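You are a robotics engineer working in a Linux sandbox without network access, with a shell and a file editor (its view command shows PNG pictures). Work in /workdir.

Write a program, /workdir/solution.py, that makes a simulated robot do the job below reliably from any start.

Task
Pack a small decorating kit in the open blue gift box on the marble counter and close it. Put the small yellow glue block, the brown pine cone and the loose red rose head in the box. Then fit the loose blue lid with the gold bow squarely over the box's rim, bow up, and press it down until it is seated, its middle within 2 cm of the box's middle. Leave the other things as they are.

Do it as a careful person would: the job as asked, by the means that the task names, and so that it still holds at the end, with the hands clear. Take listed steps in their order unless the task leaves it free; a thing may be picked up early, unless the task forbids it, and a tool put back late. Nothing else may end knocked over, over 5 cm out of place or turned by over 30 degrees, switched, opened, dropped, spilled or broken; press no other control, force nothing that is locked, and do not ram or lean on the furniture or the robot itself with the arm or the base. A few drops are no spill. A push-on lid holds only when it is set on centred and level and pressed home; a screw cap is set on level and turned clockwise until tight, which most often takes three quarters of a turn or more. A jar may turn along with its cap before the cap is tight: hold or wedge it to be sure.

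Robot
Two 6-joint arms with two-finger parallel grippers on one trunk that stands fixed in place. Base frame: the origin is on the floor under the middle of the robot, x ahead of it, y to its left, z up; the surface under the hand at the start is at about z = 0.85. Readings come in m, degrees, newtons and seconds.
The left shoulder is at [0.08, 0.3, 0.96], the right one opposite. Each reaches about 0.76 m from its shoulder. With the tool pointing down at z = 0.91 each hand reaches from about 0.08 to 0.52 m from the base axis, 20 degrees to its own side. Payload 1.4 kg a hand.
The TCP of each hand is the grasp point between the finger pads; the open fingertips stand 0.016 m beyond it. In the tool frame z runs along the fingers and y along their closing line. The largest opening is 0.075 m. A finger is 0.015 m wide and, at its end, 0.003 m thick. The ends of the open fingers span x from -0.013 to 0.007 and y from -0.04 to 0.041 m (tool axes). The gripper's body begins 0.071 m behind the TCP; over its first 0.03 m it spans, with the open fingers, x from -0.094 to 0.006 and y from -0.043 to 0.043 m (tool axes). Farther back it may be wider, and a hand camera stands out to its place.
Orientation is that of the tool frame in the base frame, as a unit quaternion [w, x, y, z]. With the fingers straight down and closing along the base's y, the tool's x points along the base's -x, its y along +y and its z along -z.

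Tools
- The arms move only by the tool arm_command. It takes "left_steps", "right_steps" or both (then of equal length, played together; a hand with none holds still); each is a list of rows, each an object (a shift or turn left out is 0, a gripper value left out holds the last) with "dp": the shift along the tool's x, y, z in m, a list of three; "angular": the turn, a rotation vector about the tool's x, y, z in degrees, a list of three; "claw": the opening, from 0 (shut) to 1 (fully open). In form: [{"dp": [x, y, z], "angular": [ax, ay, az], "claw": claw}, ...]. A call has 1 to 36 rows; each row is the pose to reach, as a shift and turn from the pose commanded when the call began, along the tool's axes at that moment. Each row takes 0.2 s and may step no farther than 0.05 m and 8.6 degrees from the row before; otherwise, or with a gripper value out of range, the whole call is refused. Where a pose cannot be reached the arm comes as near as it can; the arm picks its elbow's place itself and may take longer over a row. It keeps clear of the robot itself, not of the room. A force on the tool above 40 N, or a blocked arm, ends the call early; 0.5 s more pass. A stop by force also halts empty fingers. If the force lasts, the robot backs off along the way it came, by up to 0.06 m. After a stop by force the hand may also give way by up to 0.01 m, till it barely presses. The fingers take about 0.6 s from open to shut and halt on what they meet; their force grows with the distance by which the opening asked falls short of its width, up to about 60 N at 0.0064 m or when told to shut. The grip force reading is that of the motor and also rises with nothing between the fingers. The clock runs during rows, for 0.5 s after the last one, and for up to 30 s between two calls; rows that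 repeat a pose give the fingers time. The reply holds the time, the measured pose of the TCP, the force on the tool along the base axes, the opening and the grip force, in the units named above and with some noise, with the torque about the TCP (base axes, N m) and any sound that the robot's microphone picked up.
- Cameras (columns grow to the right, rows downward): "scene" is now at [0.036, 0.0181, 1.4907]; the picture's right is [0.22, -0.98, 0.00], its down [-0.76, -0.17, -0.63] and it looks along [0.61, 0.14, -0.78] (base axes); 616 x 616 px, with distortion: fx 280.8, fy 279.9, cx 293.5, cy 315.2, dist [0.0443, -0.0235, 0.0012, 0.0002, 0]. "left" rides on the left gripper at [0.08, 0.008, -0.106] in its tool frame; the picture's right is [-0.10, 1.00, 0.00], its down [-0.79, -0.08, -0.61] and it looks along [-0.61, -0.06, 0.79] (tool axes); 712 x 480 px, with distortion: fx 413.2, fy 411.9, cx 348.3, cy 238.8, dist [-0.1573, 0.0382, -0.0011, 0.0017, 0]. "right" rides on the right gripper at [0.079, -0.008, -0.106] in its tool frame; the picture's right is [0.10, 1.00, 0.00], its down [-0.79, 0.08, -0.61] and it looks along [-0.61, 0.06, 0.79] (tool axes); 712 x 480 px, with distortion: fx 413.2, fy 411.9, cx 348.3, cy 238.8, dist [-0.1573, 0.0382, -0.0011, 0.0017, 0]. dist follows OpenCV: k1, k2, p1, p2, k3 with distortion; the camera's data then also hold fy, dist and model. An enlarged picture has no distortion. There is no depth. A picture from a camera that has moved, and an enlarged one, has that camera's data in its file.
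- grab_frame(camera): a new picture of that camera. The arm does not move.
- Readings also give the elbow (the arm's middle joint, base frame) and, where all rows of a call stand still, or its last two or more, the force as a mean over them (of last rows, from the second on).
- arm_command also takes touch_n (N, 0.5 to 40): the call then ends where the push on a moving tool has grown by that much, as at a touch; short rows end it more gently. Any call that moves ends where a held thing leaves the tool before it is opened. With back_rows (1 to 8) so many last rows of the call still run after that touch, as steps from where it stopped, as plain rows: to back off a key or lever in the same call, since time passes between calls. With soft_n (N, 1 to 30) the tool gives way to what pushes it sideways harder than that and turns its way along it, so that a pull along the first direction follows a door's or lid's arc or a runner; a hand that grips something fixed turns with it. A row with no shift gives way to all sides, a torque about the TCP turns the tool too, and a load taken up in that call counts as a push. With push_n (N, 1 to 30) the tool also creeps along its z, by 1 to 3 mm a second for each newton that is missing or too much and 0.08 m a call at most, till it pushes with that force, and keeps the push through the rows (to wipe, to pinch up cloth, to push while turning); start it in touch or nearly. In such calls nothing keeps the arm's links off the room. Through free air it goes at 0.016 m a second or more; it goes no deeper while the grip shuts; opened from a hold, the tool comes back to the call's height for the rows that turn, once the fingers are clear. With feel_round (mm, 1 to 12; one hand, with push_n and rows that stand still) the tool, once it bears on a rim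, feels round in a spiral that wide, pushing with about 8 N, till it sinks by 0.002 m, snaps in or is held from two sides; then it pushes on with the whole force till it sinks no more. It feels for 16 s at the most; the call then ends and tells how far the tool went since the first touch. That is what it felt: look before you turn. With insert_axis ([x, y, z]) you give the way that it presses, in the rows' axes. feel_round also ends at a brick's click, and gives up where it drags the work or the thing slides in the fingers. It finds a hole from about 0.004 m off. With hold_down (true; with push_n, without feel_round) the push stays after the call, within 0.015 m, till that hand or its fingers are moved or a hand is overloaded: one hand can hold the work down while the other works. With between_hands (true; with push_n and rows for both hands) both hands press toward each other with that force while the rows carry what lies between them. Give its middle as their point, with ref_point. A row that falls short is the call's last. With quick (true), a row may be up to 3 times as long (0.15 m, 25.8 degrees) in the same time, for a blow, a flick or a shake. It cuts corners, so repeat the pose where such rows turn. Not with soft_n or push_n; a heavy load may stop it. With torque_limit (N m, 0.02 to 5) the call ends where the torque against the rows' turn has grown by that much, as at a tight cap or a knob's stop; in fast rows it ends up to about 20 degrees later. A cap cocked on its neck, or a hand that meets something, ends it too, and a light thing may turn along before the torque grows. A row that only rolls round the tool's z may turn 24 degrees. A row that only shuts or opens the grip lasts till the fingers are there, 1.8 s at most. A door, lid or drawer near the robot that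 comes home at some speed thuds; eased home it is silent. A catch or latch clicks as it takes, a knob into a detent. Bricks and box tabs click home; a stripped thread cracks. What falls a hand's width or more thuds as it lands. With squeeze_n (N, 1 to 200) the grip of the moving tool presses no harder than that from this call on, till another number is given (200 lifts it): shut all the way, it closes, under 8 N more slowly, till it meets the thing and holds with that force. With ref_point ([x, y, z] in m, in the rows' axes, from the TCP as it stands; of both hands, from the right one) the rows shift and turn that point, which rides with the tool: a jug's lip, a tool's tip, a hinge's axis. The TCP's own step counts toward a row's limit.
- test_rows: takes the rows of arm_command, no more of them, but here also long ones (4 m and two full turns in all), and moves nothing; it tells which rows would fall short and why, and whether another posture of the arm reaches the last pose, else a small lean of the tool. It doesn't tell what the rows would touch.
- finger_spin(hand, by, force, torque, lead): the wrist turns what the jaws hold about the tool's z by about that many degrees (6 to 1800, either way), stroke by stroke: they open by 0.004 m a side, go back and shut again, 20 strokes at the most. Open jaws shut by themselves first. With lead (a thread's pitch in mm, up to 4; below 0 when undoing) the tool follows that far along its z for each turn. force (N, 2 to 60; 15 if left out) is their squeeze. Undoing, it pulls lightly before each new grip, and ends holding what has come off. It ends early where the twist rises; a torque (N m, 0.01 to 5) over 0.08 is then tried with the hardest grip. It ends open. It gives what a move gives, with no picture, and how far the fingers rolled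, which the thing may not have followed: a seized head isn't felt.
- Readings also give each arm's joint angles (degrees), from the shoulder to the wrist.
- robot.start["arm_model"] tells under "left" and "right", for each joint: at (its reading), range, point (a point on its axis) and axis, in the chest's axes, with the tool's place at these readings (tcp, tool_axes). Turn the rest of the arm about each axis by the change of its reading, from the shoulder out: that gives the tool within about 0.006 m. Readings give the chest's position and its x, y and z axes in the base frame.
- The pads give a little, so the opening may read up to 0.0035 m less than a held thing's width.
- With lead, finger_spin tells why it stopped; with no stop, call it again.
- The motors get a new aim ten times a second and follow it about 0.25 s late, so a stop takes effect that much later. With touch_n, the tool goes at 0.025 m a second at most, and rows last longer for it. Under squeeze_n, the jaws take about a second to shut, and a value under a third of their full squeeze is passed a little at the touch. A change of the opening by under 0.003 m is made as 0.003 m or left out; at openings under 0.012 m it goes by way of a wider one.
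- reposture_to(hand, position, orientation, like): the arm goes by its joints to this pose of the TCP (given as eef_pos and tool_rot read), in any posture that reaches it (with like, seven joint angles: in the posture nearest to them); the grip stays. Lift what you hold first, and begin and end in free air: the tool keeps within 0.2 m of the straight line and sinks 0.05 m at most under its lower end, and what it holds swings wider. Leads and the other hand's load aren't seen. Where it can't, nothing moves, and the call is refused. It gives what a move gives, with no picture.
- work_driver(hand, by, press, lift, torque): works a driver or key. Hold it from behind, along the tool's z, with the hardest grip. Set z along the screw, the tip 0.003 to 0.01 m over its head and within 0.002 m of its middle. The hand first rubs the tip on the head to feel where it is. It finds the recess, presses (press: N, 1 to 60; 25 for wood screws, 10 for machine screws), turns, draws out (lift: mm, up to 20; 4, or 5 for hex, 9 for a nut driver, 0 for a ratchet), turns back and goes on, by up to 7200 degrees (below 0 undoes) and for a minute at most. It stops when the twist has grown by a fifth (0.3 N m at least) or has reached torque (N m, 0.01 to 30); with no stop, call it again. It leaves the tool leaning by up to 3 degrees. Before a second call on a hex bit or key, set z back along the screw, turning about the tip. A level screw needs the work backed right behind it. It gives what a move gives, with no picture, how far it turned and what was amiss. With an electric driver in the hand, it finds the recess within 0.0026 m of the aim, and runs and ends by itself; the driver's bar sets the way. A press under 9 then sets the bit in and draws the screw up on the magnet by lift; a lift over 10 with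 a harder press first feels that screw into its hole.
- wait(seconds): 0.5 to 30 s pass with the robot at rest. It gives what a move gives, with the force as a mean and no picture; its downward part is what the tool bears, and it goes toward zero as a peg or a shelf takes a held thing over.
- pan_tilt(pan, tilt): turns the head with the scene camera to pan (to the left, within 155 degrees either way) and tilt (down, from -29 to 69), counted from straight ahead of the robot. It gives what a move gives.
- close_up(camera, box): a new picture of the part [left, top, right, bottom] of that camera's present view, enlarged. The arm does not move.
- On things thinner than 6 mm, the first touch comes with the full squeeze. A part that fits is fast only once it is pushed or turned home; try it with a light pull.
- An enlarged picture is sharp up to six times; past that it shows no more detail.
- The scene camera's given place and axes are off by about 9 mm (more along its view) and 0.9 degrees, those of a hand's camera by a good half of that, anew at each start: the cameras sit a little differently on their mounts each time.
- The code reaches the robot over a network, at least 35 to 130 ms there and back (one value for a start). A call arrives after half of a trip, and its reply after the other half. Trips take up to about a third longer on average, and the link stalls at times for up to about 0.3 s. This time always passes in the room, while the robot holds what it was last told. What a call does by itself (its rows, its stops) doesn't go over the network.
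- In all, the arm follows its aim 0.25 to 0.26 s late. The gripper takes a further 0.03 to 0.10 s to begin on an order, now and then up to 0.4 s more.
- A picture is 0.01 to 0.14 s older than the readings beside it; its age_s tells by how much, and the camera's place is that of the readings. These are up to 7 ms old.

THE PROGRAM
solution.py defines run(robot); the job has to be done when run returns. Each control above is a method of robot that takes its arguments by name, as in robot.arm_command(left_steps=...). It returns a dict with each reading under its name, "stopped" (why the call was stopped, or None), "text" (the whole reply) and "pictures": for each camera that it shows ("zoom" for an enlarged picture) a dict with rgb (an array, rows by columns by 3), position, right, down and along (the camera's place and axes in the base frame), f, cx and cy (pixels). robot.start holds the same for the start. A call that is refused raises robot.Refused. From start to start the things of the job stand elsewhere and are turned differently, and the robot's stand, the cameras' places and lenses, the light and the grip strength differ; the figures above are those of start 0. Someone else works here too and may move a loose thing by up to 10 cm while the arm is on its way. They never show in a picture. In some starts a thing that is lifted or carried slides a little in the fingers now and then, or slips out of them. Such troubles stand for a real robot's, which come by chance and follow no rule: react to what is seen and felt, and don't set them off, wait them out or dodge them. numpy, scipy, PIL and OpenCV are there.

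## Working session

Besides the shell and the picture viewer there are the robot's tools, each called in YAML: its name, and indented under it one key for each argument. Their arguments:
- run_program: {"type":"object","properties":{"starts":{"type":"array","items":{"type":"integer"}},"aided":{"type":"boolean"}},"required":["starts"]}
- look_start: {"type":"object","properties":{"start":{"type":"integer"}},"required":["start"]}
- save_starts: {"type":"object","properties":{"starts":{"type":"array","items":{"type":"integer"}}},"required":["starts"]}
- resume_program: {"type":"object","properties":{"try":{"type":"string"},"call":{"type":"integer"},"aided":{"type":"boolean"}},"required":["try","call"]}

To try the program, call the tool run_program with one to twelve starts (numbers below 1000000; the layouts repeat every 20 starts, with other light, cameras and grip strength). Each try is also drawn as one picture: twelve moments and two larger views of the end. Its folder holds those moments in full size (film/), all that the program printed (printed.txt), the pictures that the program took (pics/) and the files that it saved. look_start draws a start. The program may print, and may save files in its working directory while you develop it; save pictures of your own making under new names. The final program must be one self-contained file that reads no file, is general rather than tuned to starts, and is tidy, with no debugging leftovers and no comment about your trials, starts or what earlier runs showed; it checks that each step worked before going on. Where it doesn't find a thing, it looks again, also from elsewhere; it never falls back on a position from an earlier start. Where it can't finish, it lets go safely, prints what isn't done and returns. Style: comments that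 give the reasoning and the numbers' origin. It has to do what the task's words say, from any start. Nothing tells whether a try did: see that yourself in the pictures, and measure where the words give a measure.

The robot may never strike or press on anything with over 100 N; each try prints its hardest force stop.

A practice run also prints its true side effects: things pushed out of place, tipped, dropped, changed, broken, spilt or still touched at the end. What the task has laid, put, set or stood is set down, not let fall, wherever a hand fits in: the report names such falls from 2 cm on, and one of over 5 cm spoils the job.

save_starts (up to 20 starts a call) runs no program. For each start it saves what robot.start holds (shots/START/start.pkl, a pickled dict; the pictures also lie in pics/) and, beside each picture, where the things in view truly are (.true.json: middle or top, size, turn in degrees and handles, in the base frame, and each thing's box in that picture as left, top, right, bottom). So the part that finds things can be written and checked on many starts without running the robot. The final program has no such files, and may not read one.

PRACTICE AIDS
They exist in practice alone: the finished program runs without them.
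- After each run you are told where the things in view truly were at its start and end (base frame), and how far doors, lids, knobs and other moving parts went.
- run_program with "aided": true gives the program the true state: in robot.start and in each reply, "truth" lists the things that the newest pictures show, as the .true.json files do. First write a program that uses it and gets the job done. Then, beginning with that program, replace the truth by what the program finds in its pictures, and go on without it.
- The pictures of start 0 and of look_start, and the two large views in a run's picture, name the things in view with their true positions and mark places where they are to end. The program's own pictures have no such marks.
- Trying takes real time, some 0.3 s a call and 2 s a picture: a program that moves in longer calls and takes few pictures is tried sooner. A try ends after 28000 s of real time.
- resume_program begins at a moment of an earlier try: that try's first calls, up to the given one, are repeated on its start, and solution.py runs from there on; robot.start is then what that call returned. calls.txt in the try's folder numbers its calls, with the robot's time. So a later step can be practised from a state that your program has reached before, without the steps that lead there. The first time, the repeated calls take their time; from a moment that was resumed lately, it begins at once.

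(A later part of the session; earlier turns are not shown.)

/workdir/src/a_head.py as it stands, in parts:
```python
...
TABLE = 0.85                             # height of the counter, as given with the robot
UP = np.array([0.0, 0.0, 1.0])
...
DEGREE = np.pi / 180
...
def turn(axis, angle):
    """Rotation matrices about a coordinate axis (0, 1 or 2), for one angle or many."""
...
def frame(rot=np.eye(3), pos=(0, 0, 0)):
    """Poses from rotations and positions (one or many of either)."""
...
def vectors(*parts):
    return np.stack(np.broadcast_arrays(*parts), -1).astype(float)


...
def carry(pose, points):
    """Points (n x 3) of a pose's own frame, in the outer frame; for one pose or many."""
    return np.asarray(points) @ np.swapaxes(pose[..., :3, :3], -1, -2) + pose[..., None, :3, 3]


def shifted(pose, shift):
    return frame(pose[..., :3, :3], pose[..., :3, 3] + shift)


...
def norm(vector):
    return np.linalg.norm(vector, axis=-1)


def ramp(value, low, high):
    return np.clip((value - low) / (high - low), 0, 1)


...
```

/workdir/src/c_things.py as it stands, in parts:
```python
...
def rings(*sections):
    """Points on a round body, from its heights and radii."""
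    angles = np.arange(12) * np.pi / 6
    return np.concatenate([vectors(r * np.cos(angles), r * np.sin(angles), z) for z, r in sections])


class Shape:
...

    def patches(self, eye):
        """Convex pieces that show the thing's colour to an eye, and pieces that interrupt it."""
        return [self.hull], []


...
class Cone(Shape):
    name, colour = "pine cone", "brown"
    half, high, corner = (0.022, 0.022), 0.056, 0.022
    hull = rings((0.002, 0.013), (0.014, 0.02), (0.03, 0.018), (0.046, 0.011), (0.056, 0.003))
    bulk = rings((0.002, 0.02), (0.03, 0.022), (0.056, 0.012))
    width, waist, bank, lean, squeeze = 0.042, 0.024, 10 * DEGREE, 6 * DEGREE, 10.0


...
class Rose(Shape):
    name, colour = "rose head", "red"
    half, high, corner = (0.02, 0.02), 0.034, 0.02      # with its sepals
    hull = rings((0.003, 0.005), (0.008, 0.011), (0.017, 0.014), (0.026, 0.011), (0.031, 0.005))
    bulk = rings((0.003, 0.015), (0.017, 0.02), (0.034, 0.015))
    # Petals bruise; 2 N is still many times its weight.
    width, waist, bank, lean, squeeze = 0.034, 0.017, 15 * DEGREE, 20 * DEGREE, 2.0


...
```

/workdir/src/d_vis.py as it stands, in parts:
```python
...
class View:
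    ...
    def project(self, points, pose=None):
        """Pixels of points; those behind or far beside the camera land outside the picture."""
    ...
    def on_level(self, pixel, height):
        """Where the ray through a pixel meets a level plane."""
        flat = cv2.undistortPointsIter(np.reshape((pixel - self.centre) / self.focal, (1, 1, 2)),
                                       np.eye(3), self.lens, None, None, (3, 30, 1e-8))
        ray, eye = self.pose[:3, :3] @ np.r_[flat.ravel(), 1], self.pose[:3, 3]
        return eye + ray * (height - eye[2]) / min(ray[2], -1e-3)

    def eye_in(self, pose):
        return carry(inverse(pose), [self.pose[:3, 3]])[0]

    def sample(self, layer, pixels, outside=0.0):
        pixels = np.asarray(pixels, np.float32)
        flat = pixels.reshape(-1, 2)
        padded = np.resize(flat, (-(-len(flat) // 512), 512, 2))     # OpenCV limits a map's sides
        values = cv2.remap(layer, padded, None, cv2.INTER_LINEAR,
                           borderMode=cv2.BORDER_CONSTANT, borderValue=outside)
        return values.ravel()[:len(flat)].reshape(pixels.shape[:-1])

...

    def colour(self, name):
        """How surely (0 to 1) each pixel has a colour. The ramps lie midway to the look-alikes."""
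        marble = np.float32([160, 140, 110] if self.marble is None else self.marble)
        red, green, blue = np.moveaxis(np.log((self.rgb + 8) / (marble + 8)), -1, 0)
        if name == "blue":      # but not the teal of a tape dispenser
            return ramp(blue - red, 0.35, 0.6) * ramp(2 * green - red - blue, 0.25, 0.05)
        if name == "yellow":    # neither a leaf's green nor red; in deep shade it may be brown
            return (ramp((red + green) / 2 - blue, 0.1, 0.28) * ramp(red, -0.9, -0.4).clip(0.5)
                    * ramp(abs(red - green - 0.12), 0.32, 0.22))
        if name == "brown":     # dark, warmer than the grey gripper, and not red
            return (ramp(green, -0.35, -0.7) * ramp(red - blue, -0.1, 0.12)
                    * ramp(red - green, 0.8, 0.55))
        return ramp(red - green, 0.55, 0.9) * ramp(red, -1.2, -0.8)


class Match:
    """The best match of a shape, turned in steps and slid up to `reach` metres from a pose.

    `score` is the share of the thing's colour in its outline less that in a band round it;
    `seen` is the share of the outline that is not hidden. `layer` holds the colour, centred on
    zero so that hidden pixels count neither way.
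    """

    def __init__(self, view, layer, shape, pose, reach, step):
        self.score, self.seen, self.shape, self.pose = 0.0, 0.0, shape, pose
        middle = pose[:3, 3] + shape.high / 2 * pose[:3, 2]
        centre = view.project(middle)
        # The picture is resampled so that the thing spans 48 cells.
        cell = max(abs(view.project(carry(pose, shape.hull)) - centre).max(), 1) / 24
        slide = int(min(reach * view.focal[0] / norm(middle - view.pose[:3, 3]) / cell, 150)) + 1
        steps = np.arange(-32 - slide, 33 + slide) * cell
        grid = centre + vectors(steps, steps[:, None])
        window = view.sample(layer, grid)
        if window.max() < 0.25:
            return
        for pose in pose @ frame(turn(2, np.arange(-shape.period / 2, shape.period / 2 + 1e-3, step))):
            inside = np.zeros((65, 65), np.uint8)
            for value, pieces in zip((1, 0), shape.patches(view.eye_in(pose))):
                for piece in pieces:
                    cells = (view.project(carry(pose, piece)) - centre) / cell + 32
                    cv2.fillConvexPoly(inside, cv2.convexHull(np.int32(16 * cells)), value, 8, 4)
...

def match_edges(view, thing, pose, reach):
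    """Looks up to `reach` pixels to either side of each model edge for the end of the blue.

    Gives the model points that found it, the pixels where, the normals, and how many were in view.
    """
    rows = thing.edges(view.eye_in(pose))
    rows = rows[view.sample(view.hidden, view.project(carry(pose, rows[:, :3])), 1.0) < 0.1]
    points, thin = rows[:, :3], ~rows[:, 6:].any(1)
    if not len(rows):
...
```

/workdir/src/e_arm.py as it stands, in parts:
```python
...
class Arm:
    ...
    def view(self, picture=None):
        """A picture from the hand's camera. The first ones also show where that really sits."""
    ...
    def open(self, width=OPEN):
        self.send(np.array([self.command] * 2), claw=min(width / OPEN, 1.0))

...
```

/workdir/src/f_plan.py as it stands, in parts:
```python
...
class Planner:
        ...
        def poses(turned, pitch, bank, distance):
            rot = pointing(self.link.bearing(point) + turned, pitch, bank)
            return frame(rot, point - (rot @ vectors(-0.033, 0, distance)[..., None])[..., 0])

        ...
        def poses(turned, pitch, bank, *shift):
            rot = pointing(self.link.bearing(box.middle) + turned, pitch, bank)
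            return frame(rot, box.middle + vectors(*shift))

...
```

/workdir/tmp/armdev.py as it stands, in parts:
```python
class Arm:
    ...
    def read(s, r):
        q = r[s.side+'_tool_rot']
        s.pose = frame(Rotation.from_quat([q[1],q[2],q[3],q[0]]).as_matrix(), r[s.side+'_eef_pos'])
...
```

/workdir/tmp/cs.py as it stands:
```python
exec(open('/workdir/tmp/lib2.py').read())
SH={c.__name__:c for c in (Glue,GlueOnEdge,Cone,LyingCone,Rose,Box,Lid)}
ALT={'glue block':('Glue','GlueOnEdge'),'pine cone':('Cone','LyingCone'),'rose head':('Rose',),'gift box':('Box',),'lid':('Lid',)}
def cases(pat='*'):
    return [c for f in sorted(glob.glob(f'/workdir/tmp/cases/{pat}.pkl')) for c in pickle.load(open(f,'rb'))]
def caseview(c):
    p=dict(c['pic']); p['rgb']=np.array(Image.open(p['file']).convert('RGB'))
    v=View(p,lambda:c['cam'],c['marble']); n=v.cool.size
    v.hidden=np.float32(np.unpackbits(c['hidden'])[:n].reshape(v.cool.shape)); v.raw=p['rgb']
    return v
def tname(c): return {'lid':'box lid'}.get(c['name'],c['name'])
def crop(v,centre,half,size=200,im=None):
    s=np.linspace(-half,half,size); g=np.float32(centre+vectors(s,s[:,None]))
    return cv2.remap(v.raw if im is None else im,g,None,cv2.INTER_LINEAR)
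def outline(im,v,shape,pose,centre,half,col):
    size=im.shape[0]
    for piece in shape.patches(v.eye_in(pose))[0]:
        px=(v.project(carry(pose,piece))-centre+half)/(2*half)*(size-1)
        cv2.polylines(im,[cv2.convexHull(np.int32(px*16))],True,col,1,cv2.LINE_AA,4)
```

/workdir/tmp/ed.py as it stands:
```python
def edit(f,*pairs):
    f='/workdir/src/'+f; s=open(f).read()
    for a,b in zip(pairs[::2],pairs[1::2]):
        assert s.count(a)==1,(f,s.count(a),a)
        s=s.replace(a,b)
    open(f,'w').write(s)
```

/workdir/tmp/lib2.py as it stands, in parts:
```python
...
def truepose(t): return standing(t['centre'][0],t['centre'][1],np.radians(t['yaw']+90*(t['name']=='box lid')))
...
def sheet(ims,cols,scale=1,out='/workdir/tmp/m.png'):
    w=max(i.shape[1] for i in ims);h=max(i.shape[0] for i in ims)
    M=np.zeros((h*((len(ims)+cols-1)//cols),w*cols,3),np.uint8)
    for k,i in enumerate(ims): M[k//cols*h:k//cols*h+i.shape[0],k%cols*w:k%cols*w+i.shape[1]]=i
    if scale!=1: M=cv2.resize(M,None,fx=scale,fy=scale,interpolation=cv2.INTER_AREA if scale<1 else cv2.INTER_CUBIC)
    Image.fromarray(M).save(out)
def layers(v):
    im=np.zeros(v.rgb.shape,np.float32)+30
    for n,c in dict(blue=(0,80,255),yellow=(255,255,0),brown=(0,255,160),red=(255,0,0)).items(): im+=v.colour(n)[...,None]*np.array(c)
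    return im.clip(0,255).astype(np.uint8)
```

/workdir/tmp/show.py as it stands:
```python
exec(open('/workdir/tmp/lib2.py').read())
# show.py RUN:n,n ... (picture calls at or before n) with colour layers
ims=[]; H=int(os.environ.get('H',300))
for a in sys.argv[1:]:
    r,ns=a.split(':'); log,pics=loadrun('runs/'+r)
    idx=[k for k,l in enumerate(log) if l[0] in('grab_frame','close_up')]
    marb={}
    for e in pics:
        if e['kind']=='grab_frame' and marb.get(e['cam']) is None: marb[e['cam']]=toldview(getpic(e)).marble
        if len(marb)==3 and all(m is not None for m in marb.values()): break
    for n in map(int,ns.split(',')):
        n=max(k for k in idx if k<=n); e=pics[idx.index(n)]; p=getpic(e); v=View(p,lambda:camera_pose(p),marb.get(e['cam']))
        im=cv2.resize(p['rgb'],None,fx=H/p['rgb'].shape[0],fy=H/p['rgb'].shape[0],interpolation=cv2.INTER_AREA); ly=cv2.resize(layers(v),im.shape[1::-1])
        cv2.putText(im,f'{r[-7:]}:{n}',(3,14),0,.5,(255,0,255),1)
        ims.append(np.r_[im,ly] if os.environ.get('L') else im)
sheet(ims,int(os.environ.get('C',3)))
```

View /workdir/tmp/m1.png

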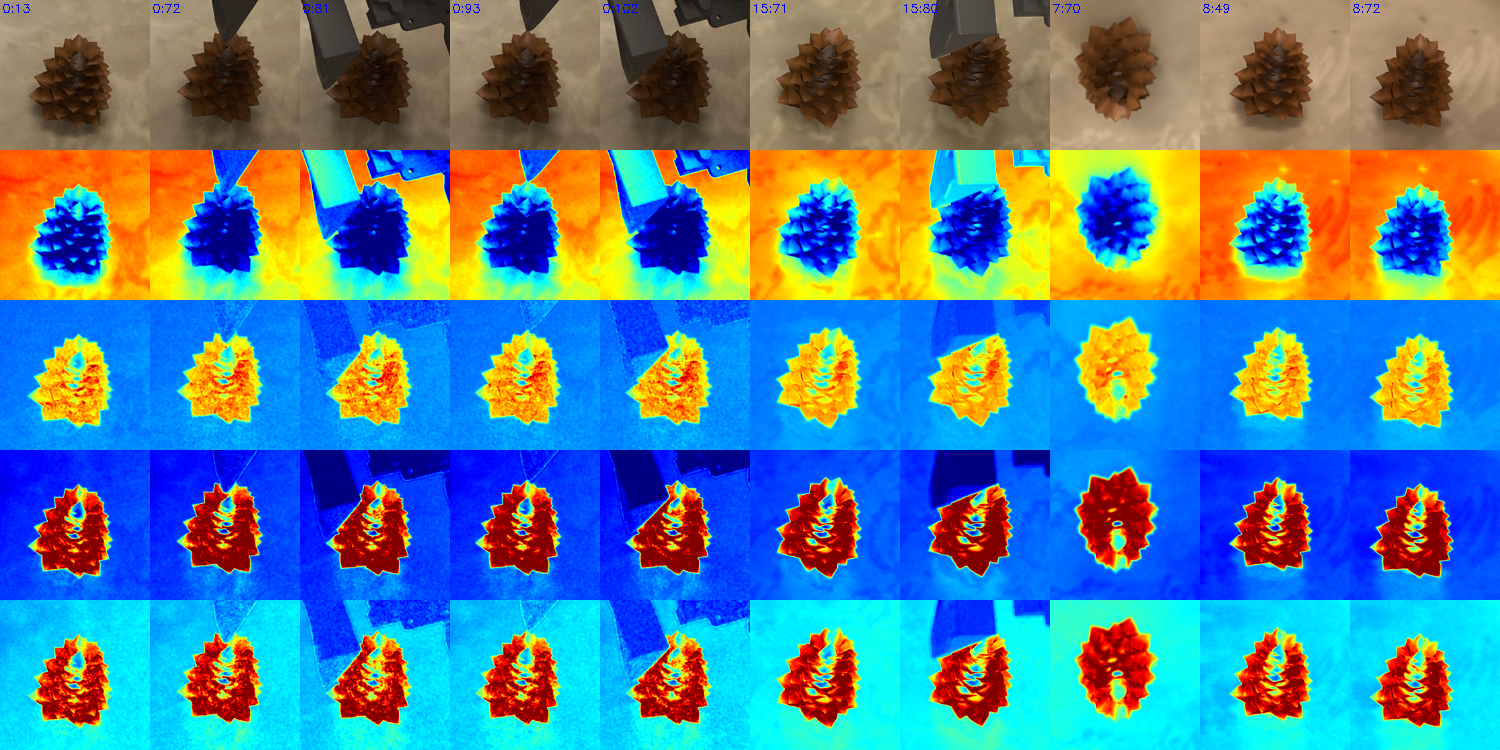

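View /workdir/tmp/m.png

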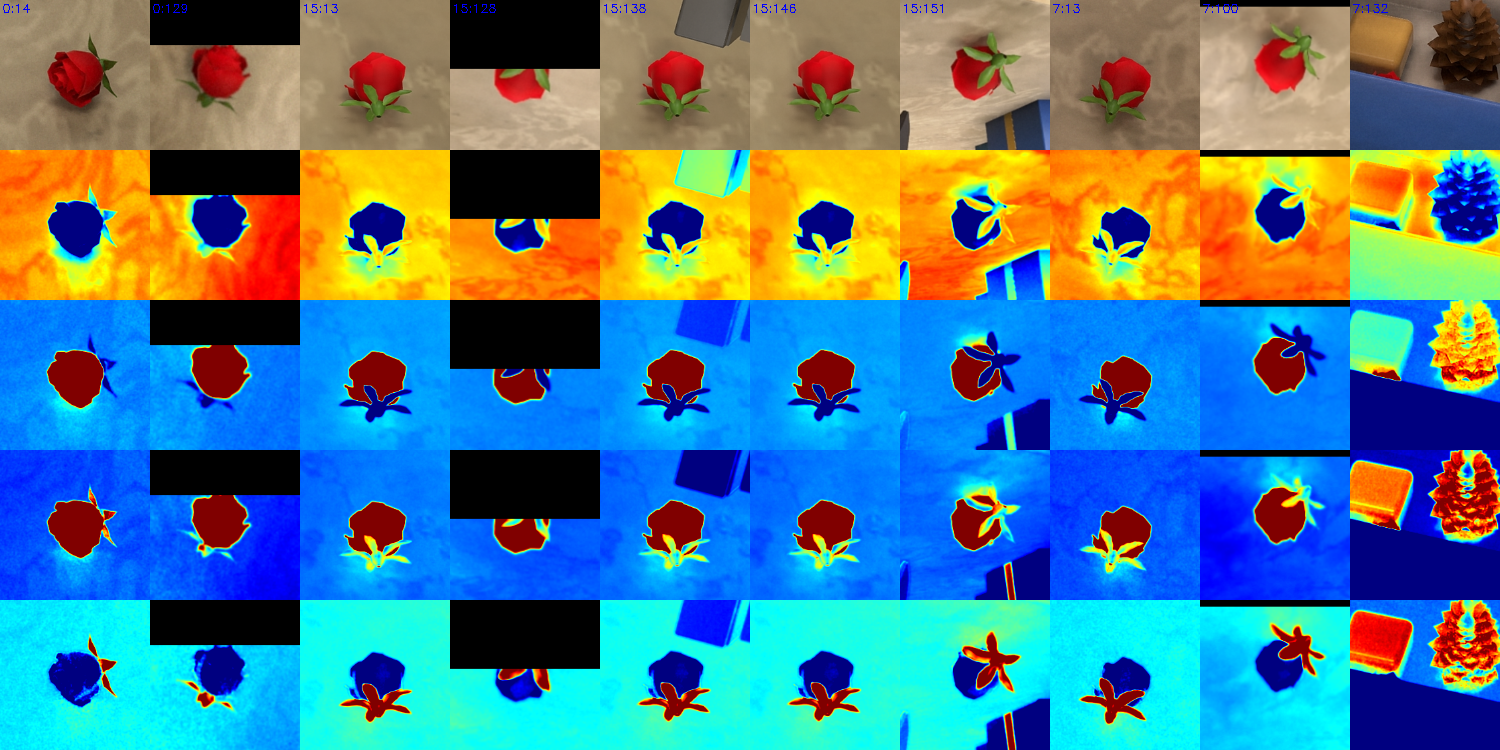

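```bash
cd /workdir && cat tmp/ed.py; python - <<'EOF'
exec(open('/workdir/tmp/ed.py').read())
s=open('src/d_vis.py').read()
a=s.index('    def colour(self, name):'); b=s.index('def match_edges')
s=s[:a]+'''    def colour(self, name):
        """A layer that is 1 where a pixel has a colour, -1 where not, and 0 where it can't be told.

        The ramps lie midway to the look-alikes.
        """
        marble = np.float32([160, 140, 110] if self.marble is None else self.marble)
        red, green, blue = np.moveaxis(np.log((self.rgb + 8) / (marble + 8)), -1, 0)
        if name == "blue":          # but not the teal of a tape dispenser
            sure, maybe = ramp(blue - red, 0.35, 0.6) * ramp(2 * green - red - blue, 0.25, 0.05), 0
        elif name == "yellow":      # neither a leaf's green nor red; in deep shade it may be brown
            maybe = ramp((red + green) / 2 - blue, 0.1, 0.28) * ramp(abs(red - green - 0.12), 0.32, 0.22)
            sure = maybe * ramp(red, -0.75, -0.4)
        elif name == "brown":       # dark and warm, but not red; its glints look like a shadow
            maybe = ramp(green, -0.2, -0.5) * ramp(red - blue, -0.2, 0) * ramp(red - green, 0.8, 0.6)
            sure = maybe * ramp(red - green, 0.12, 0.24)
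        else:                       # the rose's green sepals may lie before its red
            sure = ramp(red - green, 0.55, 0.9) * ramp(red, -1.2, -0.8)
            maybe = ramp(green - red, 0.03, 0.12) * ramp(green - blue, 0.1, 0.25)
        return np.maximum(2 * sure, maybe + sure) - 1


class Match:
    """The best match of a shape in any of some poses, each slid by up to `reach` metres.

    `score` is the mean of the colour's layer within the outline, less the colour that spills into
    a band round it; `seen` is the share of the outline that is not hidden.
    """

    def __init__(self, view, layer, shape, poses, reach):
        self.score, self.seen, self.shape, self.pose = 0.0, 0.0, shape, poses[len(poses) // 2]
        middles = carry(poses, [shape.high / 2 * UP])[:, 0]
        centre = view.project(middles[0])
        # The picture is resampled so that the thing spans 48 cells.
        cell = max(abs(view.project(carry(poses, shape.hull)) - centre).max(), 1) / 24
        slide = int(min(reach * view.focal[0] / norm(middles[0] - view.pose[:3, 3]) / cell, 150)) + 1
        steps = np.arange(-32 - slide, 33 + slide) * cell
        grid = centre + vectors(steps, steps[:, None])
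        window = view.sample(layer, grid)
        if window.max() < 0.5:
            return
        window = np.dstack([window, window.clip(0)])
        for pose, middle in zip(poses, middles):
            inside, origin = np.zeros((65, 65), np.uint8), view.project(middle)
            for value, pieces in zip((1, 0), shape.patches(view.eye_in(pose))):
                for piece in pieces:
                    cells = (view.project(carry(pose, piece)) - origin) / cell + 32
                    cv2.fillConvexPoly(inside, cv2.convexHull(np.int32(16 * cells)), value, 8, 4)
            band = cv2.dilate(inside, np.ones((9, 9))) - inside
            kernel = np.dstack([inside / max(inside.sum(), 1), band / -max(float(band.sum()), 1)])
            scores = cv2.matchTemplate(window, np.float32(kernel), cv2.TM_CCORR)
            _, score, _, (u, v) = cv2.minMaxLoc(scores)
            if score > self.score:
                covered = view.sample(view.hidden, grid[v:v + 65, u:u + 65][inside > 0], 1.0)
                self.score, self.seen, self.pixel = score, 1 - covered.mean(), grid[v + 32, u + 32]
                self.pose = shifted(pose, view.on_level(self.pixel, middle[2]) - middle)


'''+s[b:]
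open('src/d_vis.py','w').write(s)
edit('c_things.py','''    def patches(self, eye):
        """Convex pieces that show''','''    def spins(self, pose, step):
        """The pose turned about its own z in steps, through all that looks different."""
        return pose @ frame(turn(2, np.arange(-self.period / 2, self.period / 2 + 1e-3, step)))

    def patches(self, eye):
        """Convex pieces that show''')
s=open('tmp/lib2.py').read().replace("im+=v.colour(n)[...,None]","im+=v.colour(n).clip(0)[...,None]"); open('tmp/lib2.py','w').write(s)
EOF
cat > tmp/t33.py <<'EOF'
exec(open('/workdir/tmp/cs.py').read())
from scipy.optimize import minimize
name=sys.argv[1]; cl=SH[ALT[name][0]]
sel=[]
for c in cases():
    t=c['all'].get(tname(c))
    if c['name']!=name or c['held'] or not t or t['foot_top_z'][0]>.851 or (name!='rose head' and t['tilt']>3): continue
    v=caseview(c); sh=cl(); layer=v.colour(sh.colour)*(1-v.hidden); pose=truepose(t)
    m=Match(v,layer,sh,pose[None],0.02)
    if m.seen>.99: v.rgb=v.cool=v.raw=None; sel.append((c,v,layer,m.pose))
print(len(sel),sum('Zoom' in str(c['pic']) or 'dist' not in c['pic'] for c,*_ in sel))
sel=sel[::max(len(sel)//30,1)]
def sc(x):
    sh=cl(); sh.hull=rings(*np.reshape(x,(-1,2))/1000)
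    return np.array([Match(v,l,sh,p[None],0.006).score for c,v,l,p in sel])
x0={'pine cone':[2,18,10,22,30,18,46,11,56,3],'rose head':[2,6,7,13,16,16,25,13,31,6]}[name]
print(sc(x0))
r=minimize(lambda x:-sc(x).mean()+2e-4*np.sum((x-x0)[::2]**2)+1e-4*np.sum((x-x0)[1::2]**2),np.array(x0,float),method='Powell',options=dict(xtol=.3,ftol=1e-3,maxfev=500))
print(r.x,r.fun); print(sc(r.x))
EOF
python tmp/t33.py "pine cone"; python tmp/t33.py "rose head"
```

```text
def edit(f,*pairs):
    f='/workdir/src/'+f; s=open(f).read()
    for a,b in zip(pairs[::2],pairs[1::2]):
        assert s.count(a)==1,(f,s.count(a),a)
        s=s.replace(a,b)
    open(f,'w').write(s)
36 21
[0.78 0.77 0.79 0.78 0.78 0.79 0.78 0.78 0.76 0.79 0.76 0.78 0.78 0.79 0.78 0.79 0.77 0.73 0.76 0.76 0.76 0.76 0.77 0.74 0.68 0.75 0.74 0.78 0.76 0.78 0.79 0.78 0.51 0.79 0.77 0.67]
[ 1.82 18.09  8.72 21.95 28.78 17.98 48.54 10.3  54.34  0.91] -0.7719682759012438
[0.8  0.8  0.81 0.79 0.8  0.8  0.8  0.78 0.77 0.81 0.77 0.8  0.8  0.78 0.8  0.81 0.78 0.75 0.77 0.79 0.79 0.79 0.79 0.75 0.69 0.76 0.75 0.81 0.77 0.78 0.79 0.78 0.53 0.81 0.8  0.68]
25 15
[0.77 0.78 0.76 0.72 0.71 0.57 0.56 0.2  0.56 0.29 0.32 0.57 0.57 0.38 0.42 0.47 0.46 0.46 0.5  0.47 0.58 0.77 0.77 0.77 0.72]
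[ 1.43  6.11  9.74 13.01 15.82 14.33 23.5  13.18 29.8   6.19] -0.6260500909862864
[0.75 0.74 0.75 0.84 0.79 0.61 0.62 0.25 0.61 0.4  0.35 0.61 0.61 0.48 0.48 0.55 0.55 0.55 0.64 0.55 0.73 0.83 0.83 0.83 0.76]
```

```bash
cd /workdir && python - <<'EOF'
exec(open('/workdir/tmp/ed.py').read())
edit('d_vis.py','''        window = np.dstack([window, window.clip(0)])
''','''        # What can't be told counts as the colour where it lies between cells that have it.
        closed = cv2.morphologyEx(window.clip(0), cv2.MORPH_CLOSE, np.ones((15, 15)))
        window = np.dstack([window + closed * (1 - abs(window)), window.clip(0)])
''')
EOF
python tmp/t33.py "pine cone"; python tmp/t33.py "rose head"; ls tmp/cases; cat tmp/o1.txt | tail -5
```

```text
36 21
[0.84 0.83 0.84 0.86 0.83 0.87 0.84 0.87 0.85 0.85 0.84 0.84 0.84 0.87 0.84 0.85 0.86 0.82 0.85 0.85 0.85 0.85 0.85 0.82 0.77 0.82 0.82 0.81 0.82 0.85 0.86 0.85 0.63 0.86 0.86 0.75]
[ 1.83 18.97 10.93 21.37 28.53 18.02 46.36 11.82 54.34  1.74] -0.84750365551716
[0.85 0.86 0.86 0.88 0.86 0.88 0.86 0.89 0.85 0.86 0.86 0.85 0.86 0.87 0.85 0.86 0.87 0.83 0.86 0.87 0.87 0.87 0.87 0.84 0.78 0.85 0.84 0.84 0.84 0.86 0.87 0.86 0.65 0.86 0.87 0.77]
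25 15
[0.79 0.79 0.78 0.73 0.72 0.66 0.65 0.52 0.66 0.47 0.63 0.66 0.66 0.48 0.59 0.61 0.6  0.61 0.55 0.61 0.65 0.78 0.78 0.77 0.73]
[ 2.39  5.84 10.57 13.15 15.76 14.23 24.49 12.91 29.93  6.28] -0.7271618545032812
[0.75 0.74 0.76 0.85 0.8  0.72 0.72 0.62 0.72 0.59 0.68 0.72 0.72 0.6  0.67 0.69 0.69 0.7  0.71 0.69 0.8  0.85 0.85 0.84 0.77]
015_start0.pkl
015_start15.pkl
015_start7.pkl
015_start8.pkl
Mishap: the pine cone has moved.
Mishap: the pine cone has moved.
Mishap: the left arm stopped in row 8 (left hand): the held thing left the tool.
The kit is packed and the box is closed.
015_start0 100 cases 209 of 210
```

```bash
cd /workdir && ps aux | grep replay | head -3; python - <<'EOF'
exec(open('/workdir/tmp/ed.py').read())
edit('c_things.py','rings((0.002, 0.013), (0.014, 0.02), (0.03, 0.018), (0.046, 0.011), (0.056, 0.003))','rings((0.002, 0.019), (0.011, 0.0215), (0.029, 0.018), (0.046, 0.012), (0.055, 0.002))',
'rings((0.003, 0.005), (0.008, 0.011), (0.017, 0.014), (0.026, 0.011), (0.031, 0.005))','rings((0.002, 0.006), (0.01, 0.013), (0.016, 0.0145), (0.025, 0.013), (0.03, 0.006))')
EOF
cat > tmp/t34.py <<'EOF'
exec(open('/workdir/tmp/cs.py').read())
name=sys.argv[1]
for c in cases(sys.argv[2] if len(sys.argv)>2 else '*'):
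    t=c['all'].get(tname(c))
    if c['name']!=name: continue
    v=caseview(c); out=[]
    for sn in ([c['shape']] if c['held'] else ALT[name]):
        sh=SH[sn](); layer=v.colour(sh.colour)*(1-v.hidden)
        m=Match(v,layer,sh,sh.spins(c['pose'],10*DEGREE),0.11); m=Match(v,layer,sh,sh.spins(m.pose,4*DEGREE),0.015)
        err=(m.pose[:2,3]-t['centre'][:2])*1000 if t else np.zeros(2)
        out.append(f"{m.score:5.2f} {m.seen:4.2f} e{norm(err):4.0f}")
    print(c['run'][9:],c['n'],'z' if 'dist' not in c['pic'] else 'h','H' if c['held'] else ' ',t and t['tilt'],round((c['pose'][2,3]-TABLE)*1000),' | '.join(out))
EOF
time python tmp/t34.py "pine cone"
```

```text
agent     4991  0.0  0.0   4320  2632 ?        S    10:13   0:00 grep replay
0 13 z   0 0  0.86 1.00 e   6 |  0.86 1.00 e   2
0 61 z   0 0  0.00 0.00 e   5 |  0.00 0.00 e   5
0 63 z   0 0  0.86 1.00 e   1 |  0.86 1.00 e   3
0 66 z   0 0  0.86 1.00 e   1 |  0.86 1.00 e   4
0 65 h   0 0  0.87 1.00 e   6 |  0.84 1.00 e   1
0 69 z   0 0  0.86 1.00 e   1 |  0.85 1.00 e   4
0 72 z   0 0  0.85 0.97 e   1 |  0.86 0.97 e   3
0 71 h   0 0  0.89 1.00 e   5 |  0.85 1.00 e   2
0 75 z   0 0  0.86 1.00 e   2 |  0.86 1.00 e   3
0 78 z   0 0  0.84 0.96 e   2 |  0.86 0.97 e   3
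0 77 h   0 0  0.88 1.00 e   5 |  0.82 1.00 e   6
0 81 z   0 0  0.75 0.89 e   5 |  0.78 0.90 e   3
0 80 h   0 0  0.85 1.00 e   5 |  0.74 1.00 e   7
0 84 z   0 0  0.85 1.00 e   1 |  0.86 1.00 e   4
0 87 z   0 0  0.17 0.23 e   1 |  0.16 0.23 e   5
0 86 h   0 0  0.89 1.00 e   8 |  0.86 1.00 e   7
0 90 z   0 0  0.85 1.00 e   1 |  0.87 1.00 e   4
0 93 z   0 0  0.85 1.00 e   1 |  0.86 1.00 e   3
0 92 h   0 0  0.88 1.00 e   8 |  0.85 1.00 e   4
0 96 z   0 0  0.85 1.00 e   2 |  0.85 1.00 e   3
0 99 z   0 0  0.86 1.00 e   2 |  0.87 1.00 e   3
0 98 h   0 0  0.87 1.00 e   5 |  0.83 1.00 e   5
0 102 z   0 0  0.75 0.89 e   5 |  0.77 0.90 e   3
0 101 h   0 0  0.85 1.00 e   4 |  0.75 1.00 e   2
0 109 z H 0 123  0.22 0.25 e   6
0 108 h H 0 123  0.65 0.89 e   3
0 123 z   0 4  0.60 0.67 e   3 |  0.61 0.68 e   5
0 122 h   0 4  0.13 0.14 e   6 |  0.11 0.12 e   8
15 12 z   0 0  0.87 1.00 e  17 |  0.85 1.00 e  18
15 66 z   0 0  0.00 0.00 e   8 |  0.00 0.00 e   8
15 68 z   0 0  0.86 1.00 e   5 |  0.84 1.00 e   7
15 71 z   0 0  0.86 1.00 e   5 |  0.84 1.00 e   7
15 70 h   0 0  0.72 0.81 e  14 |  0.74 0.98 e   5
15 74 z   0 0  0.87 1.00 e   6 |  0.83 1.00 e   7
15 77 z   0 0  0.87 1.00 e   5 |  0.83 1.00 e   7
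15 76 h   0 0  0.85 1.00 e  14 |  0.75 1.00 e   8
15 80 z   0 0  0.69 0.79 e   6 |  0.75 0.89 e   7
15 79 h   0 0  0.81 1.00 e   8 |  0.68 1.00 e   5
15 86 z H 2 125  0.22 0.32 e   4
15 85 h H 2 125  0.74 0.92 e   4
15 98 z H 42 141  0.36 0.44 e   4
15 97 h H 42 141  0.69 0.89 e  13
15 112 z   102 4  0.00 0.00 e  69 |  0.00 0.00 e 167
15 111 h   102 4  0.00 0.00 e  76 |  0.00 0.00 e  72
15 114 z   102 4  0.00 0.00 e  74 |  0.00 0.00 e  15
15 116 z   102 4  0.00 0.00 e  74 |  0.00 0.00 e  19
15 118 z   102 4  0.00 0.00 e  18 |  0.00 0.00 e  56
15 121 h   102 4  0.56 0.98 e   3 |  0.48 0.83 e   4
7 12 z   0 0  0.85 1.00 e  11 |  0.87 1.00 e  14
7 66 z   0 0  0.40 0.76 e 151 |  0.60 0.78 e 144
7 68 z   0 0  0.84 1.00 e   6 |  0.87 1.00 e   8
7 71 z   0 0  0.53 0.61 e   4 |  0.61 0.78 e 144
7 70 h   0 0  0.85 1.00 e   8 |  0.90 1.00 e   9
7 74 z   0 0  0.59 0.67 e   7 |  0.59 0.78 e 143
7 73 h   0 0  0.81 1.00 e   6 |  0.76 1.00 e  10
7 80 z H 5 126  0.30 0.30 e  12
7 79 h H 5 126  0.71 0.87 e  11
7 94 z   0 4  0.84 0.96 e   3 |  0.85 0.98 e   5
7 93 h   0 4  0.42 0.46 e   7 |  0.44 0.48 e   9
8 12 z   0 0  0.85 1.00 e   8 |  0.86 1.00 e   4
8 49 z   0 0  0.86 1.00 e  13 |  0.84 1.00 e  17
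8 59 z   0 0  0.85 1.00 e  12 |  0.84 1.00 e  16
8 58 h   0 0  0.77 0.94 e  11 |  0.73 0.98 e  14
8 62 z   0 0  0.53 0.66 e   9 |  0.57 0.71 e  12
8 61 h   0 0  0.68 1.00 e   3 |  0.65 1.00 e   8
8 72 z   0 0  0.85 1.00 e  12 |  0.82 1.00 e  18
8 75 z   0 0  0.71 0.78 e  12 |  0.71 0.82 e  19
8 74 h   0 0  0.88 0.99 e  14 |  0.72 1.00 e  16
8 78 z   0 0  0.08 0.13 e   8 |  0.09 0.13 e   7
8 77 h   0 0  0.80 1.00 e  15 |  0.66 1.00 e  16
8 84 z H 3 124  0.06 0.05 e  17
8 83 h H 3 124  0.73 0.96 e  12
8 98 z   0 4  0.77 0.85 e  12 |  0.79 0.90 e  18
8 97 h   0 4  0.07 0.10 e  14 |  0.11 0.13 e  32
real	0m25.088s
user	0m23.416s
sys	0m0.151s
```

```bash
cd /workdir && L=1 H=330 C=4 python tmp/show.py 015_start7:66,71 015_start15:121,112; python tmp/t34.py "glue block"; python tmp/t34.py "rose head"
```

```text
0 12 z   0 0  0.86 1.00 e   8 |  0.74 1.00 e  13
0 16 z   0 0  0.87 1.00 e   7 |  0.72 1.00 e  13
0 25 z   0 0  0.87 0.99 e   4 |  0.74 1.00 e  10
0 24 h   0 0  0.52 1.00 e   8 |  0.46 1.00 e  17
0 28 z   0 0  0.00 0.00 e  26 |  0.00 0.00 e  77
0 27 h   0 0  0.90 0.90 e   6 |  0.54 0.84 e  16
0 31 z   0 0  0.01 0.01 e   2 |  0.01 0.01 e  24
0 33 z   0 0  0.86 1.00 e   4 |  0.68 1.00 e  10
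0 36 z   0 0  0.86 1.00 e   4 |  0.68 1.00 e  10
0 35 h   0 0  0.58 1.00 e   6 |  0.54 1.00 e  15
0 39 z   0 0  0.49 0.53 e   5 |  0.51 0.56 e  12
0 38 h   0 0  0.58 1.00 e   4 |  0.28 1.00 e  18
0 45 z H 0 123  0.45 0.47 e   3
0 44 h H 0 123  0.40 0.86 e   3
0 59 z   0 4  0.55 1.00 e   8 |  0.56 1.00 e  12
0 58 h   0 4  0.02 0.03 e   5 |  0.01 0.02 e  12
15 11 z   0 0  0.88 1.00 e  15 |  0.74 1.00 e  15
15 15 z   0 0  0.88 1.00 e  15 |  0.74 1.00 e  17
15 24 z   0 0  0.88 1.00 e   7 |  0.74 1.00 e  10
15 23 h   0 0  0.65 1.00 e  12 |  0.46 1.00 e  24
15 27 z   0 0  0.31 0.59 e 134 |  0.38 0.70 e 136
15 26 h   0 0  0.69 1.00 e   9 |  0.28 1.00 e  33
15 38 z   0 0  0.91 1.00 e   8 |  0.87 1.00 e  11
15 41 z   0 0  0.91 1.00 e   8 |  0.87 1.00 e  10
15 40 h   0 0  0.57 0.97 e   8 |  0.47 0.82 e  26
15 44 z   0 0  0.48 0.66 e   8 |  0.47 0.64 e  12
15 43 h   0 0  0.17 1.00 e  12 |  0.00 0.00 e 496
15 50 z H 0 124  0.08 0.43 e  27
15 49 h H 0 124  0.51 0.88 e 430
15 64 z   0 4  0.53 0.74 e   8 |  0.50 0.74 e  13
15 63 h   0 4  0.00 0.00 e  66 |  0.00 0.00 e  91
17 11 z   0 0  0.89 1.00 e   2 |  0.79 1.00 e  10
17 15 z   0 0  0.88 1.00 e   2 |  0.80 1.00 e   9
17 24 z   0 0  0.32 0.87 e 136 |  0.33 0.95 e 141
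17 23 h   0 0  0.46 0.78 e   1 |  0.38 0.72 e  13
17 27 z   0 0  0.27 0.63 e 133 |  0.32 0.66 e 140
17 26 h   0 0  0.91 1.00 e   2 |  0.40 1.00 e  19
17 33 z H 0 124  0.21 0.22 e   2
17 32 h H 0 124  0.75 0.83 e   1
17 47 z   0 4  0.27 0.29 e   3 |  0.32 0.36 e  23
17 46 h   0 4  0.00 0.00 e  97 |  0.00 0.00 e  58
17 49 z   0 4  0.27 0.29 e   3 |  0.32 0.36 e  23
17 51 z   0 4  0.41 0.46 e   3 |  0.38 0.49 e  11
7 11 z   0 0  0.88 1.00 e   9 |  0.62 1.00 e   4
7 15 z   0 0  0.88 1.00 e   9 |  0.62 1.00 e   4
7 24 z   0 0  0.88 1.00 e   8 |  0.62 1.00 e   1
7 23 h   0 0  0.44 1.00 e   5 |  0.37 1.00 e  10
7 27 z   0 0  0.36 0.40 e   8 |  0.36 1.00 e  74
7 26 h   0 0  0.84 1.00 e   7 |  0.43 1.00 e  11
7 38 z   0 0  0.89 1.00 e   8 |  0.60 1.00 e   1
7 41 z   0 0  0.83 0.93 e   8 |  0.63 0.97 e   2
7 40 h   0 0  0.81 1.00 e   8 |  0.70 1.00 e   6
7 44 z   0 0  0.30 0.34 e   9 |  0.32 0.35 e   6
7 43 h   0 0  0.85 1.00 e   9 |  0.42 1.00 e  12
7 50 z H 0 125  0.30 0.31 e  10
7 49 h H 0 125  0.72 0.85 e   8
7 64 z   0 4  0.52 0.86 e   6 |  0.52 0.93 e   3
7 63 h   0 4  0.28 0.32 e   8 |  0.23 0.29 e  18
8 11 z   0 0  0.89 1.00 e  12 |  0.54 1.00 e  17
8 15 z   0 0  0.89 1.00 e  12 |  0.55 1.00 e  16
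8 24 z   0 0  0.69 0.75 e   6 |  0.63 0.95 e   7
8 23 h   0 0  0.88 1.00 e   5 |  0.64 0.95 e  12
8 27 z   0 0  0.23 1.00 e 106 |  0.37 1.00 e 106
8 26 h   0 0  0.85 1.00 e   6 |  0.37 1.00 e  17
8 33 z H 1 124  0.02 0.30 e   3
8 32 h H 1 124  0.70 0.88 e   6
8 47 z   0 4  0.56 0.65 e   8 |  0.55 0.67 e   4
8 46 h   0 4  0.00 0.00 e  84 |  0.00 0.00 e  85
0 14 z   0 0  0.76 1.00 e  11
0 125 z   0 0  0.00 0.00 e   6
0 127 z   0 0  0.76 1.00 e   7
0 130 z   0 0  0.77 1.00 e   7
0 129 h   0 0  0.84 0.97 e   9
0 133 z   0 0  0.61 0.79 e   7
0 132 h   0 0  0.79 1.00 e   8
0 140 z H 8 126  0.00 0.00 e   4
0 139 h H 8 126  0.66 0.88 e   4
0 154 z   0 4  0.25 0.38 e   8
0 153 h   0 4  0.25 0.48 e   6
15 13 z   0 0  0.71 1.00 e  14
15 123 z   0 0  0.00 0.00 e   6
15 126 z   0 0  0.72 1.00 e   4
15 129 z   0 0  0.48 0.83 e   3
15 128 h   0 0  0.43 0.62 e   7
15 132 z   0 0  0.00 0.00 e   5
15 131 h   0 0  0.61 1.00 e   6
15 135 z   0 0  0.72 1.00 e   4
15 138 z   0 0  0.44 0.66 e   3
15 137 h   0 0  0.58 1.00 e   7
15 141 z   0 0  0.00 0.00 e   5
15 140 h   0 0  0.68 1.00 e   5
15 144 z   0 0  0.01 0.01 e  15
15 146 z   0 0  0.72 1.00 e   4
15 149 z   0 0  0.71 1.00 e   4
15 148 h   0 0  0.57 1.00 e   7
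15 152 z   0 0  0.15 0.33 e   3
15 151 h   0 0  0.64 1.00 e   5
15 160 z H 1 126  0.00 0.00 e  33
15 159 h H 1 126  0.54 0.80 e   4
15 171 z   0 4  0.16 0.18 e  10
15 173 z   0 4  0.45 0.56 e   5
17 13 z   0 0  0.83 1.00 e   6
17 115 z   0 0  0.00 0.00 e   4
17 117 z   0 0  0.83 1.00 e   4
17 120 z   0 0  0.82 1.00 e   4
17 119 h   0 0  0.69 1.00 e  10
17 123 z   0 0  0.81 0.97 e   5
17 122 h   0 0  0.76 1.00 e   6
17 129 z H 1 125  0.47 0.58 e   4
17 128 h H 1 126  0.66 0.92 e   6
17 143 z   0 4  0.07 0.09 e   7
17 142 h   0 4  0.00 0.00 e   2
17 145 z   0 4  0.15 0.19 e   7
17 147 z   0 4  0.15 0.19 e   7
17 149 z   0 4  0.15 0.20 e   7
17 152 h   0 4  0.78 1.00 e   7
7 13 z   0 0  0.68 1.00 e  15
7 96 z   0 0  0.00 0.00 e  13
7 98 z   0 0  0.68 1.00 e  10
7 101 z   0 0  0.68 1.00 e  10
7 100 h   0 0  0.66 1.00 e   7
7 104 z   0 0  0.68 1.00 e  11
7 103 h   0 0  0.78 1.00 e  15
7 112 z H 4 128  0.18 0.30 e  12
7 111 h H 4 128  0.62 0.79 e  14
7 126 z   0 4  0.00 0.00 e   7
7 125 h   0 4  0.25 0.29 e  11
7 128 z   0 4  0.00 0.00 e   7
7 130 z   0 4  0.03 0.04 e   8
7 132 z   0 4  0.03 0.04 e   8
7 135 h   0 4  0.85 1.00 e   7
8 13 z   0 0  0.85 1.00 e  16
8 100 z   0 0  0.00 0.00 e   3
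8 102 z   0 0  0.85 1.00 e   3
8 105 z   0 0  0.85 1.00 e   3
8 104 h   0 0  0.81 0.97 e   3
8 108 z   0 0  0.76 0.89 e   3
8 107 h   0 0  0.78 1.00 e   6
8 116 z H 2 124  0.37 0.42 e   6
8 115 h H 2 124  0.67 0.91 e   4
8 130 z   0 4  0.00 0.00 e   1
8 129 h   0 4  0.00 0.00 e   1
8 132 z   0 4  0.01 0.01 e   2
8 134 z   0 4  0.01 0.01 e   2
8 136 z   0 4  0.01 0.01 e   2
8 139 h   0 4  0.81 0.97 e   5
```

View /workdir/tmp/m.png

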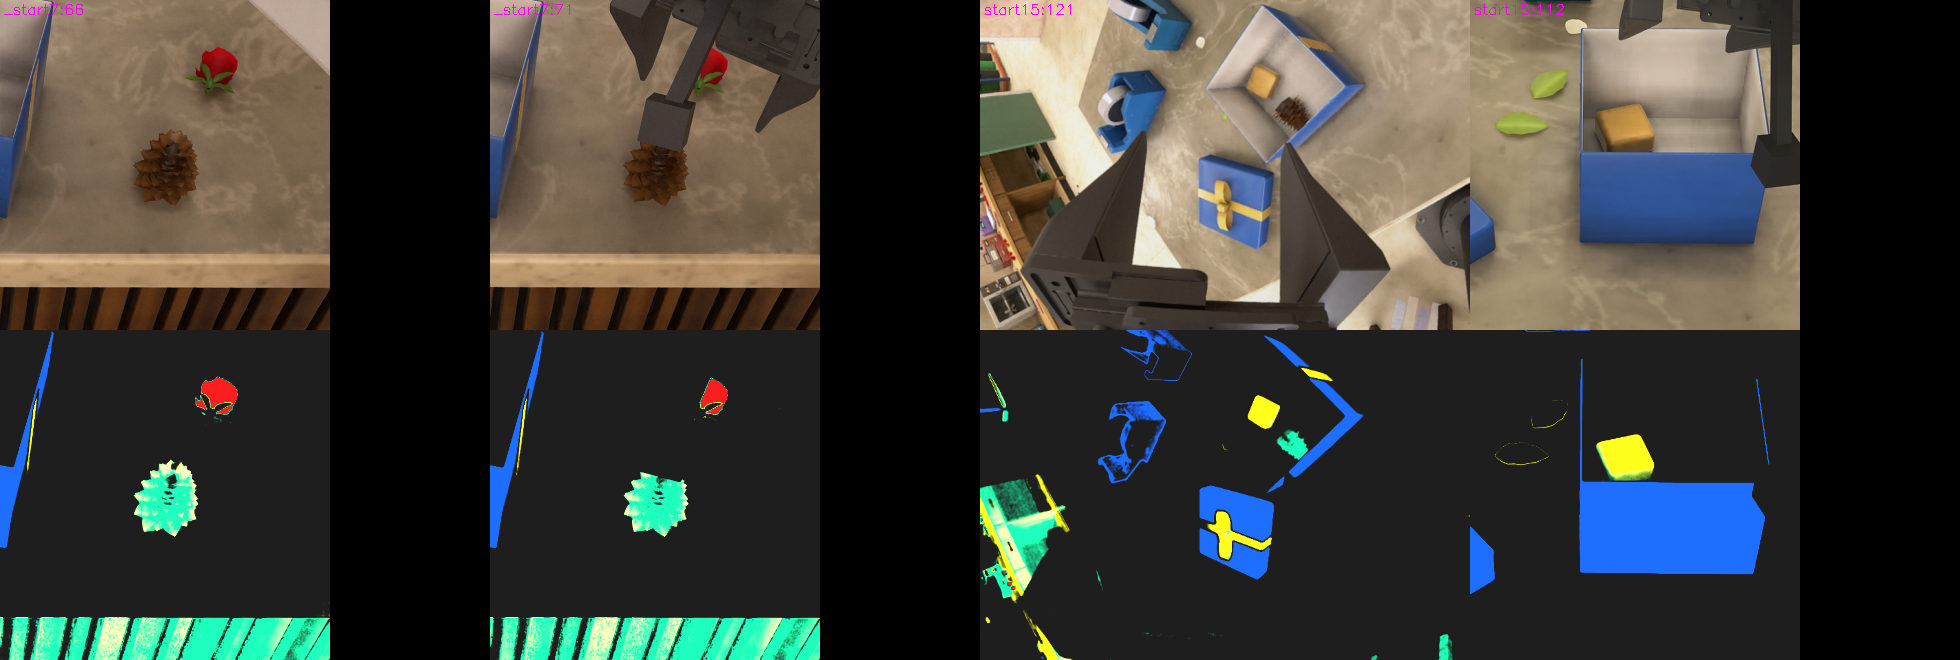

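```bash
cd /workdir && cat > tmp/t30.py <<'EOF'
exec(open('/workdir/tmp/cs.py').read())
# t30.py NAME start:n,n ...
name=sys.argv[1]; ims=[]; want={(a.split(':')[0],int(n)) for a in sys.argv[2:] for n in a.split(':')[1].split(',')}
W=int(os.environ.get('W',190)); R=float(os.environ.get('R',.045))
for c in [c for c in cases() if c['name']==name and (c['run'][9:],c['n']) in want]:
    v=caseview(c); sh=SH[c['shape']](); col=v.colour(sh.colour); layer=col*(1-v.hidden)
    m=Match(v,layer,sh,sh.spins(c['pose'],4*DEGREE),0.02)
    mid=m.pose[:3,3]+sh.high/2*m.pose[:3,2]; ce=v.project(mid); half=R*v.focal[0]/norm(mid-v.pose[:3,3])
    a=crop(v,ce,half,W); b=crop(v,ce,half,W,np.uint8(np.dstack([col*127+128]*2+[v.hidden*150])))
    outline(b,v,sh,m.pose,ce,half,(255,0,255))
    cv2.putText(a,f"{c['run'][9:]}:{c['n']} {m.score:.2f} {m.seen:.2f}",(2,12),0,.4,(0,0,255),1)
    ims.append(np.r_[a,b])
sheet(ims,int(os.environ.get('C',8)),out='/workdir/tmp/m1.png')
EOF
python tmp/t30.py "glue block" 0:24,35,38,44,59 15:23,26,40,43,49,50 7:23,64 17:23,32 8:33
```

```text
(no output)
```

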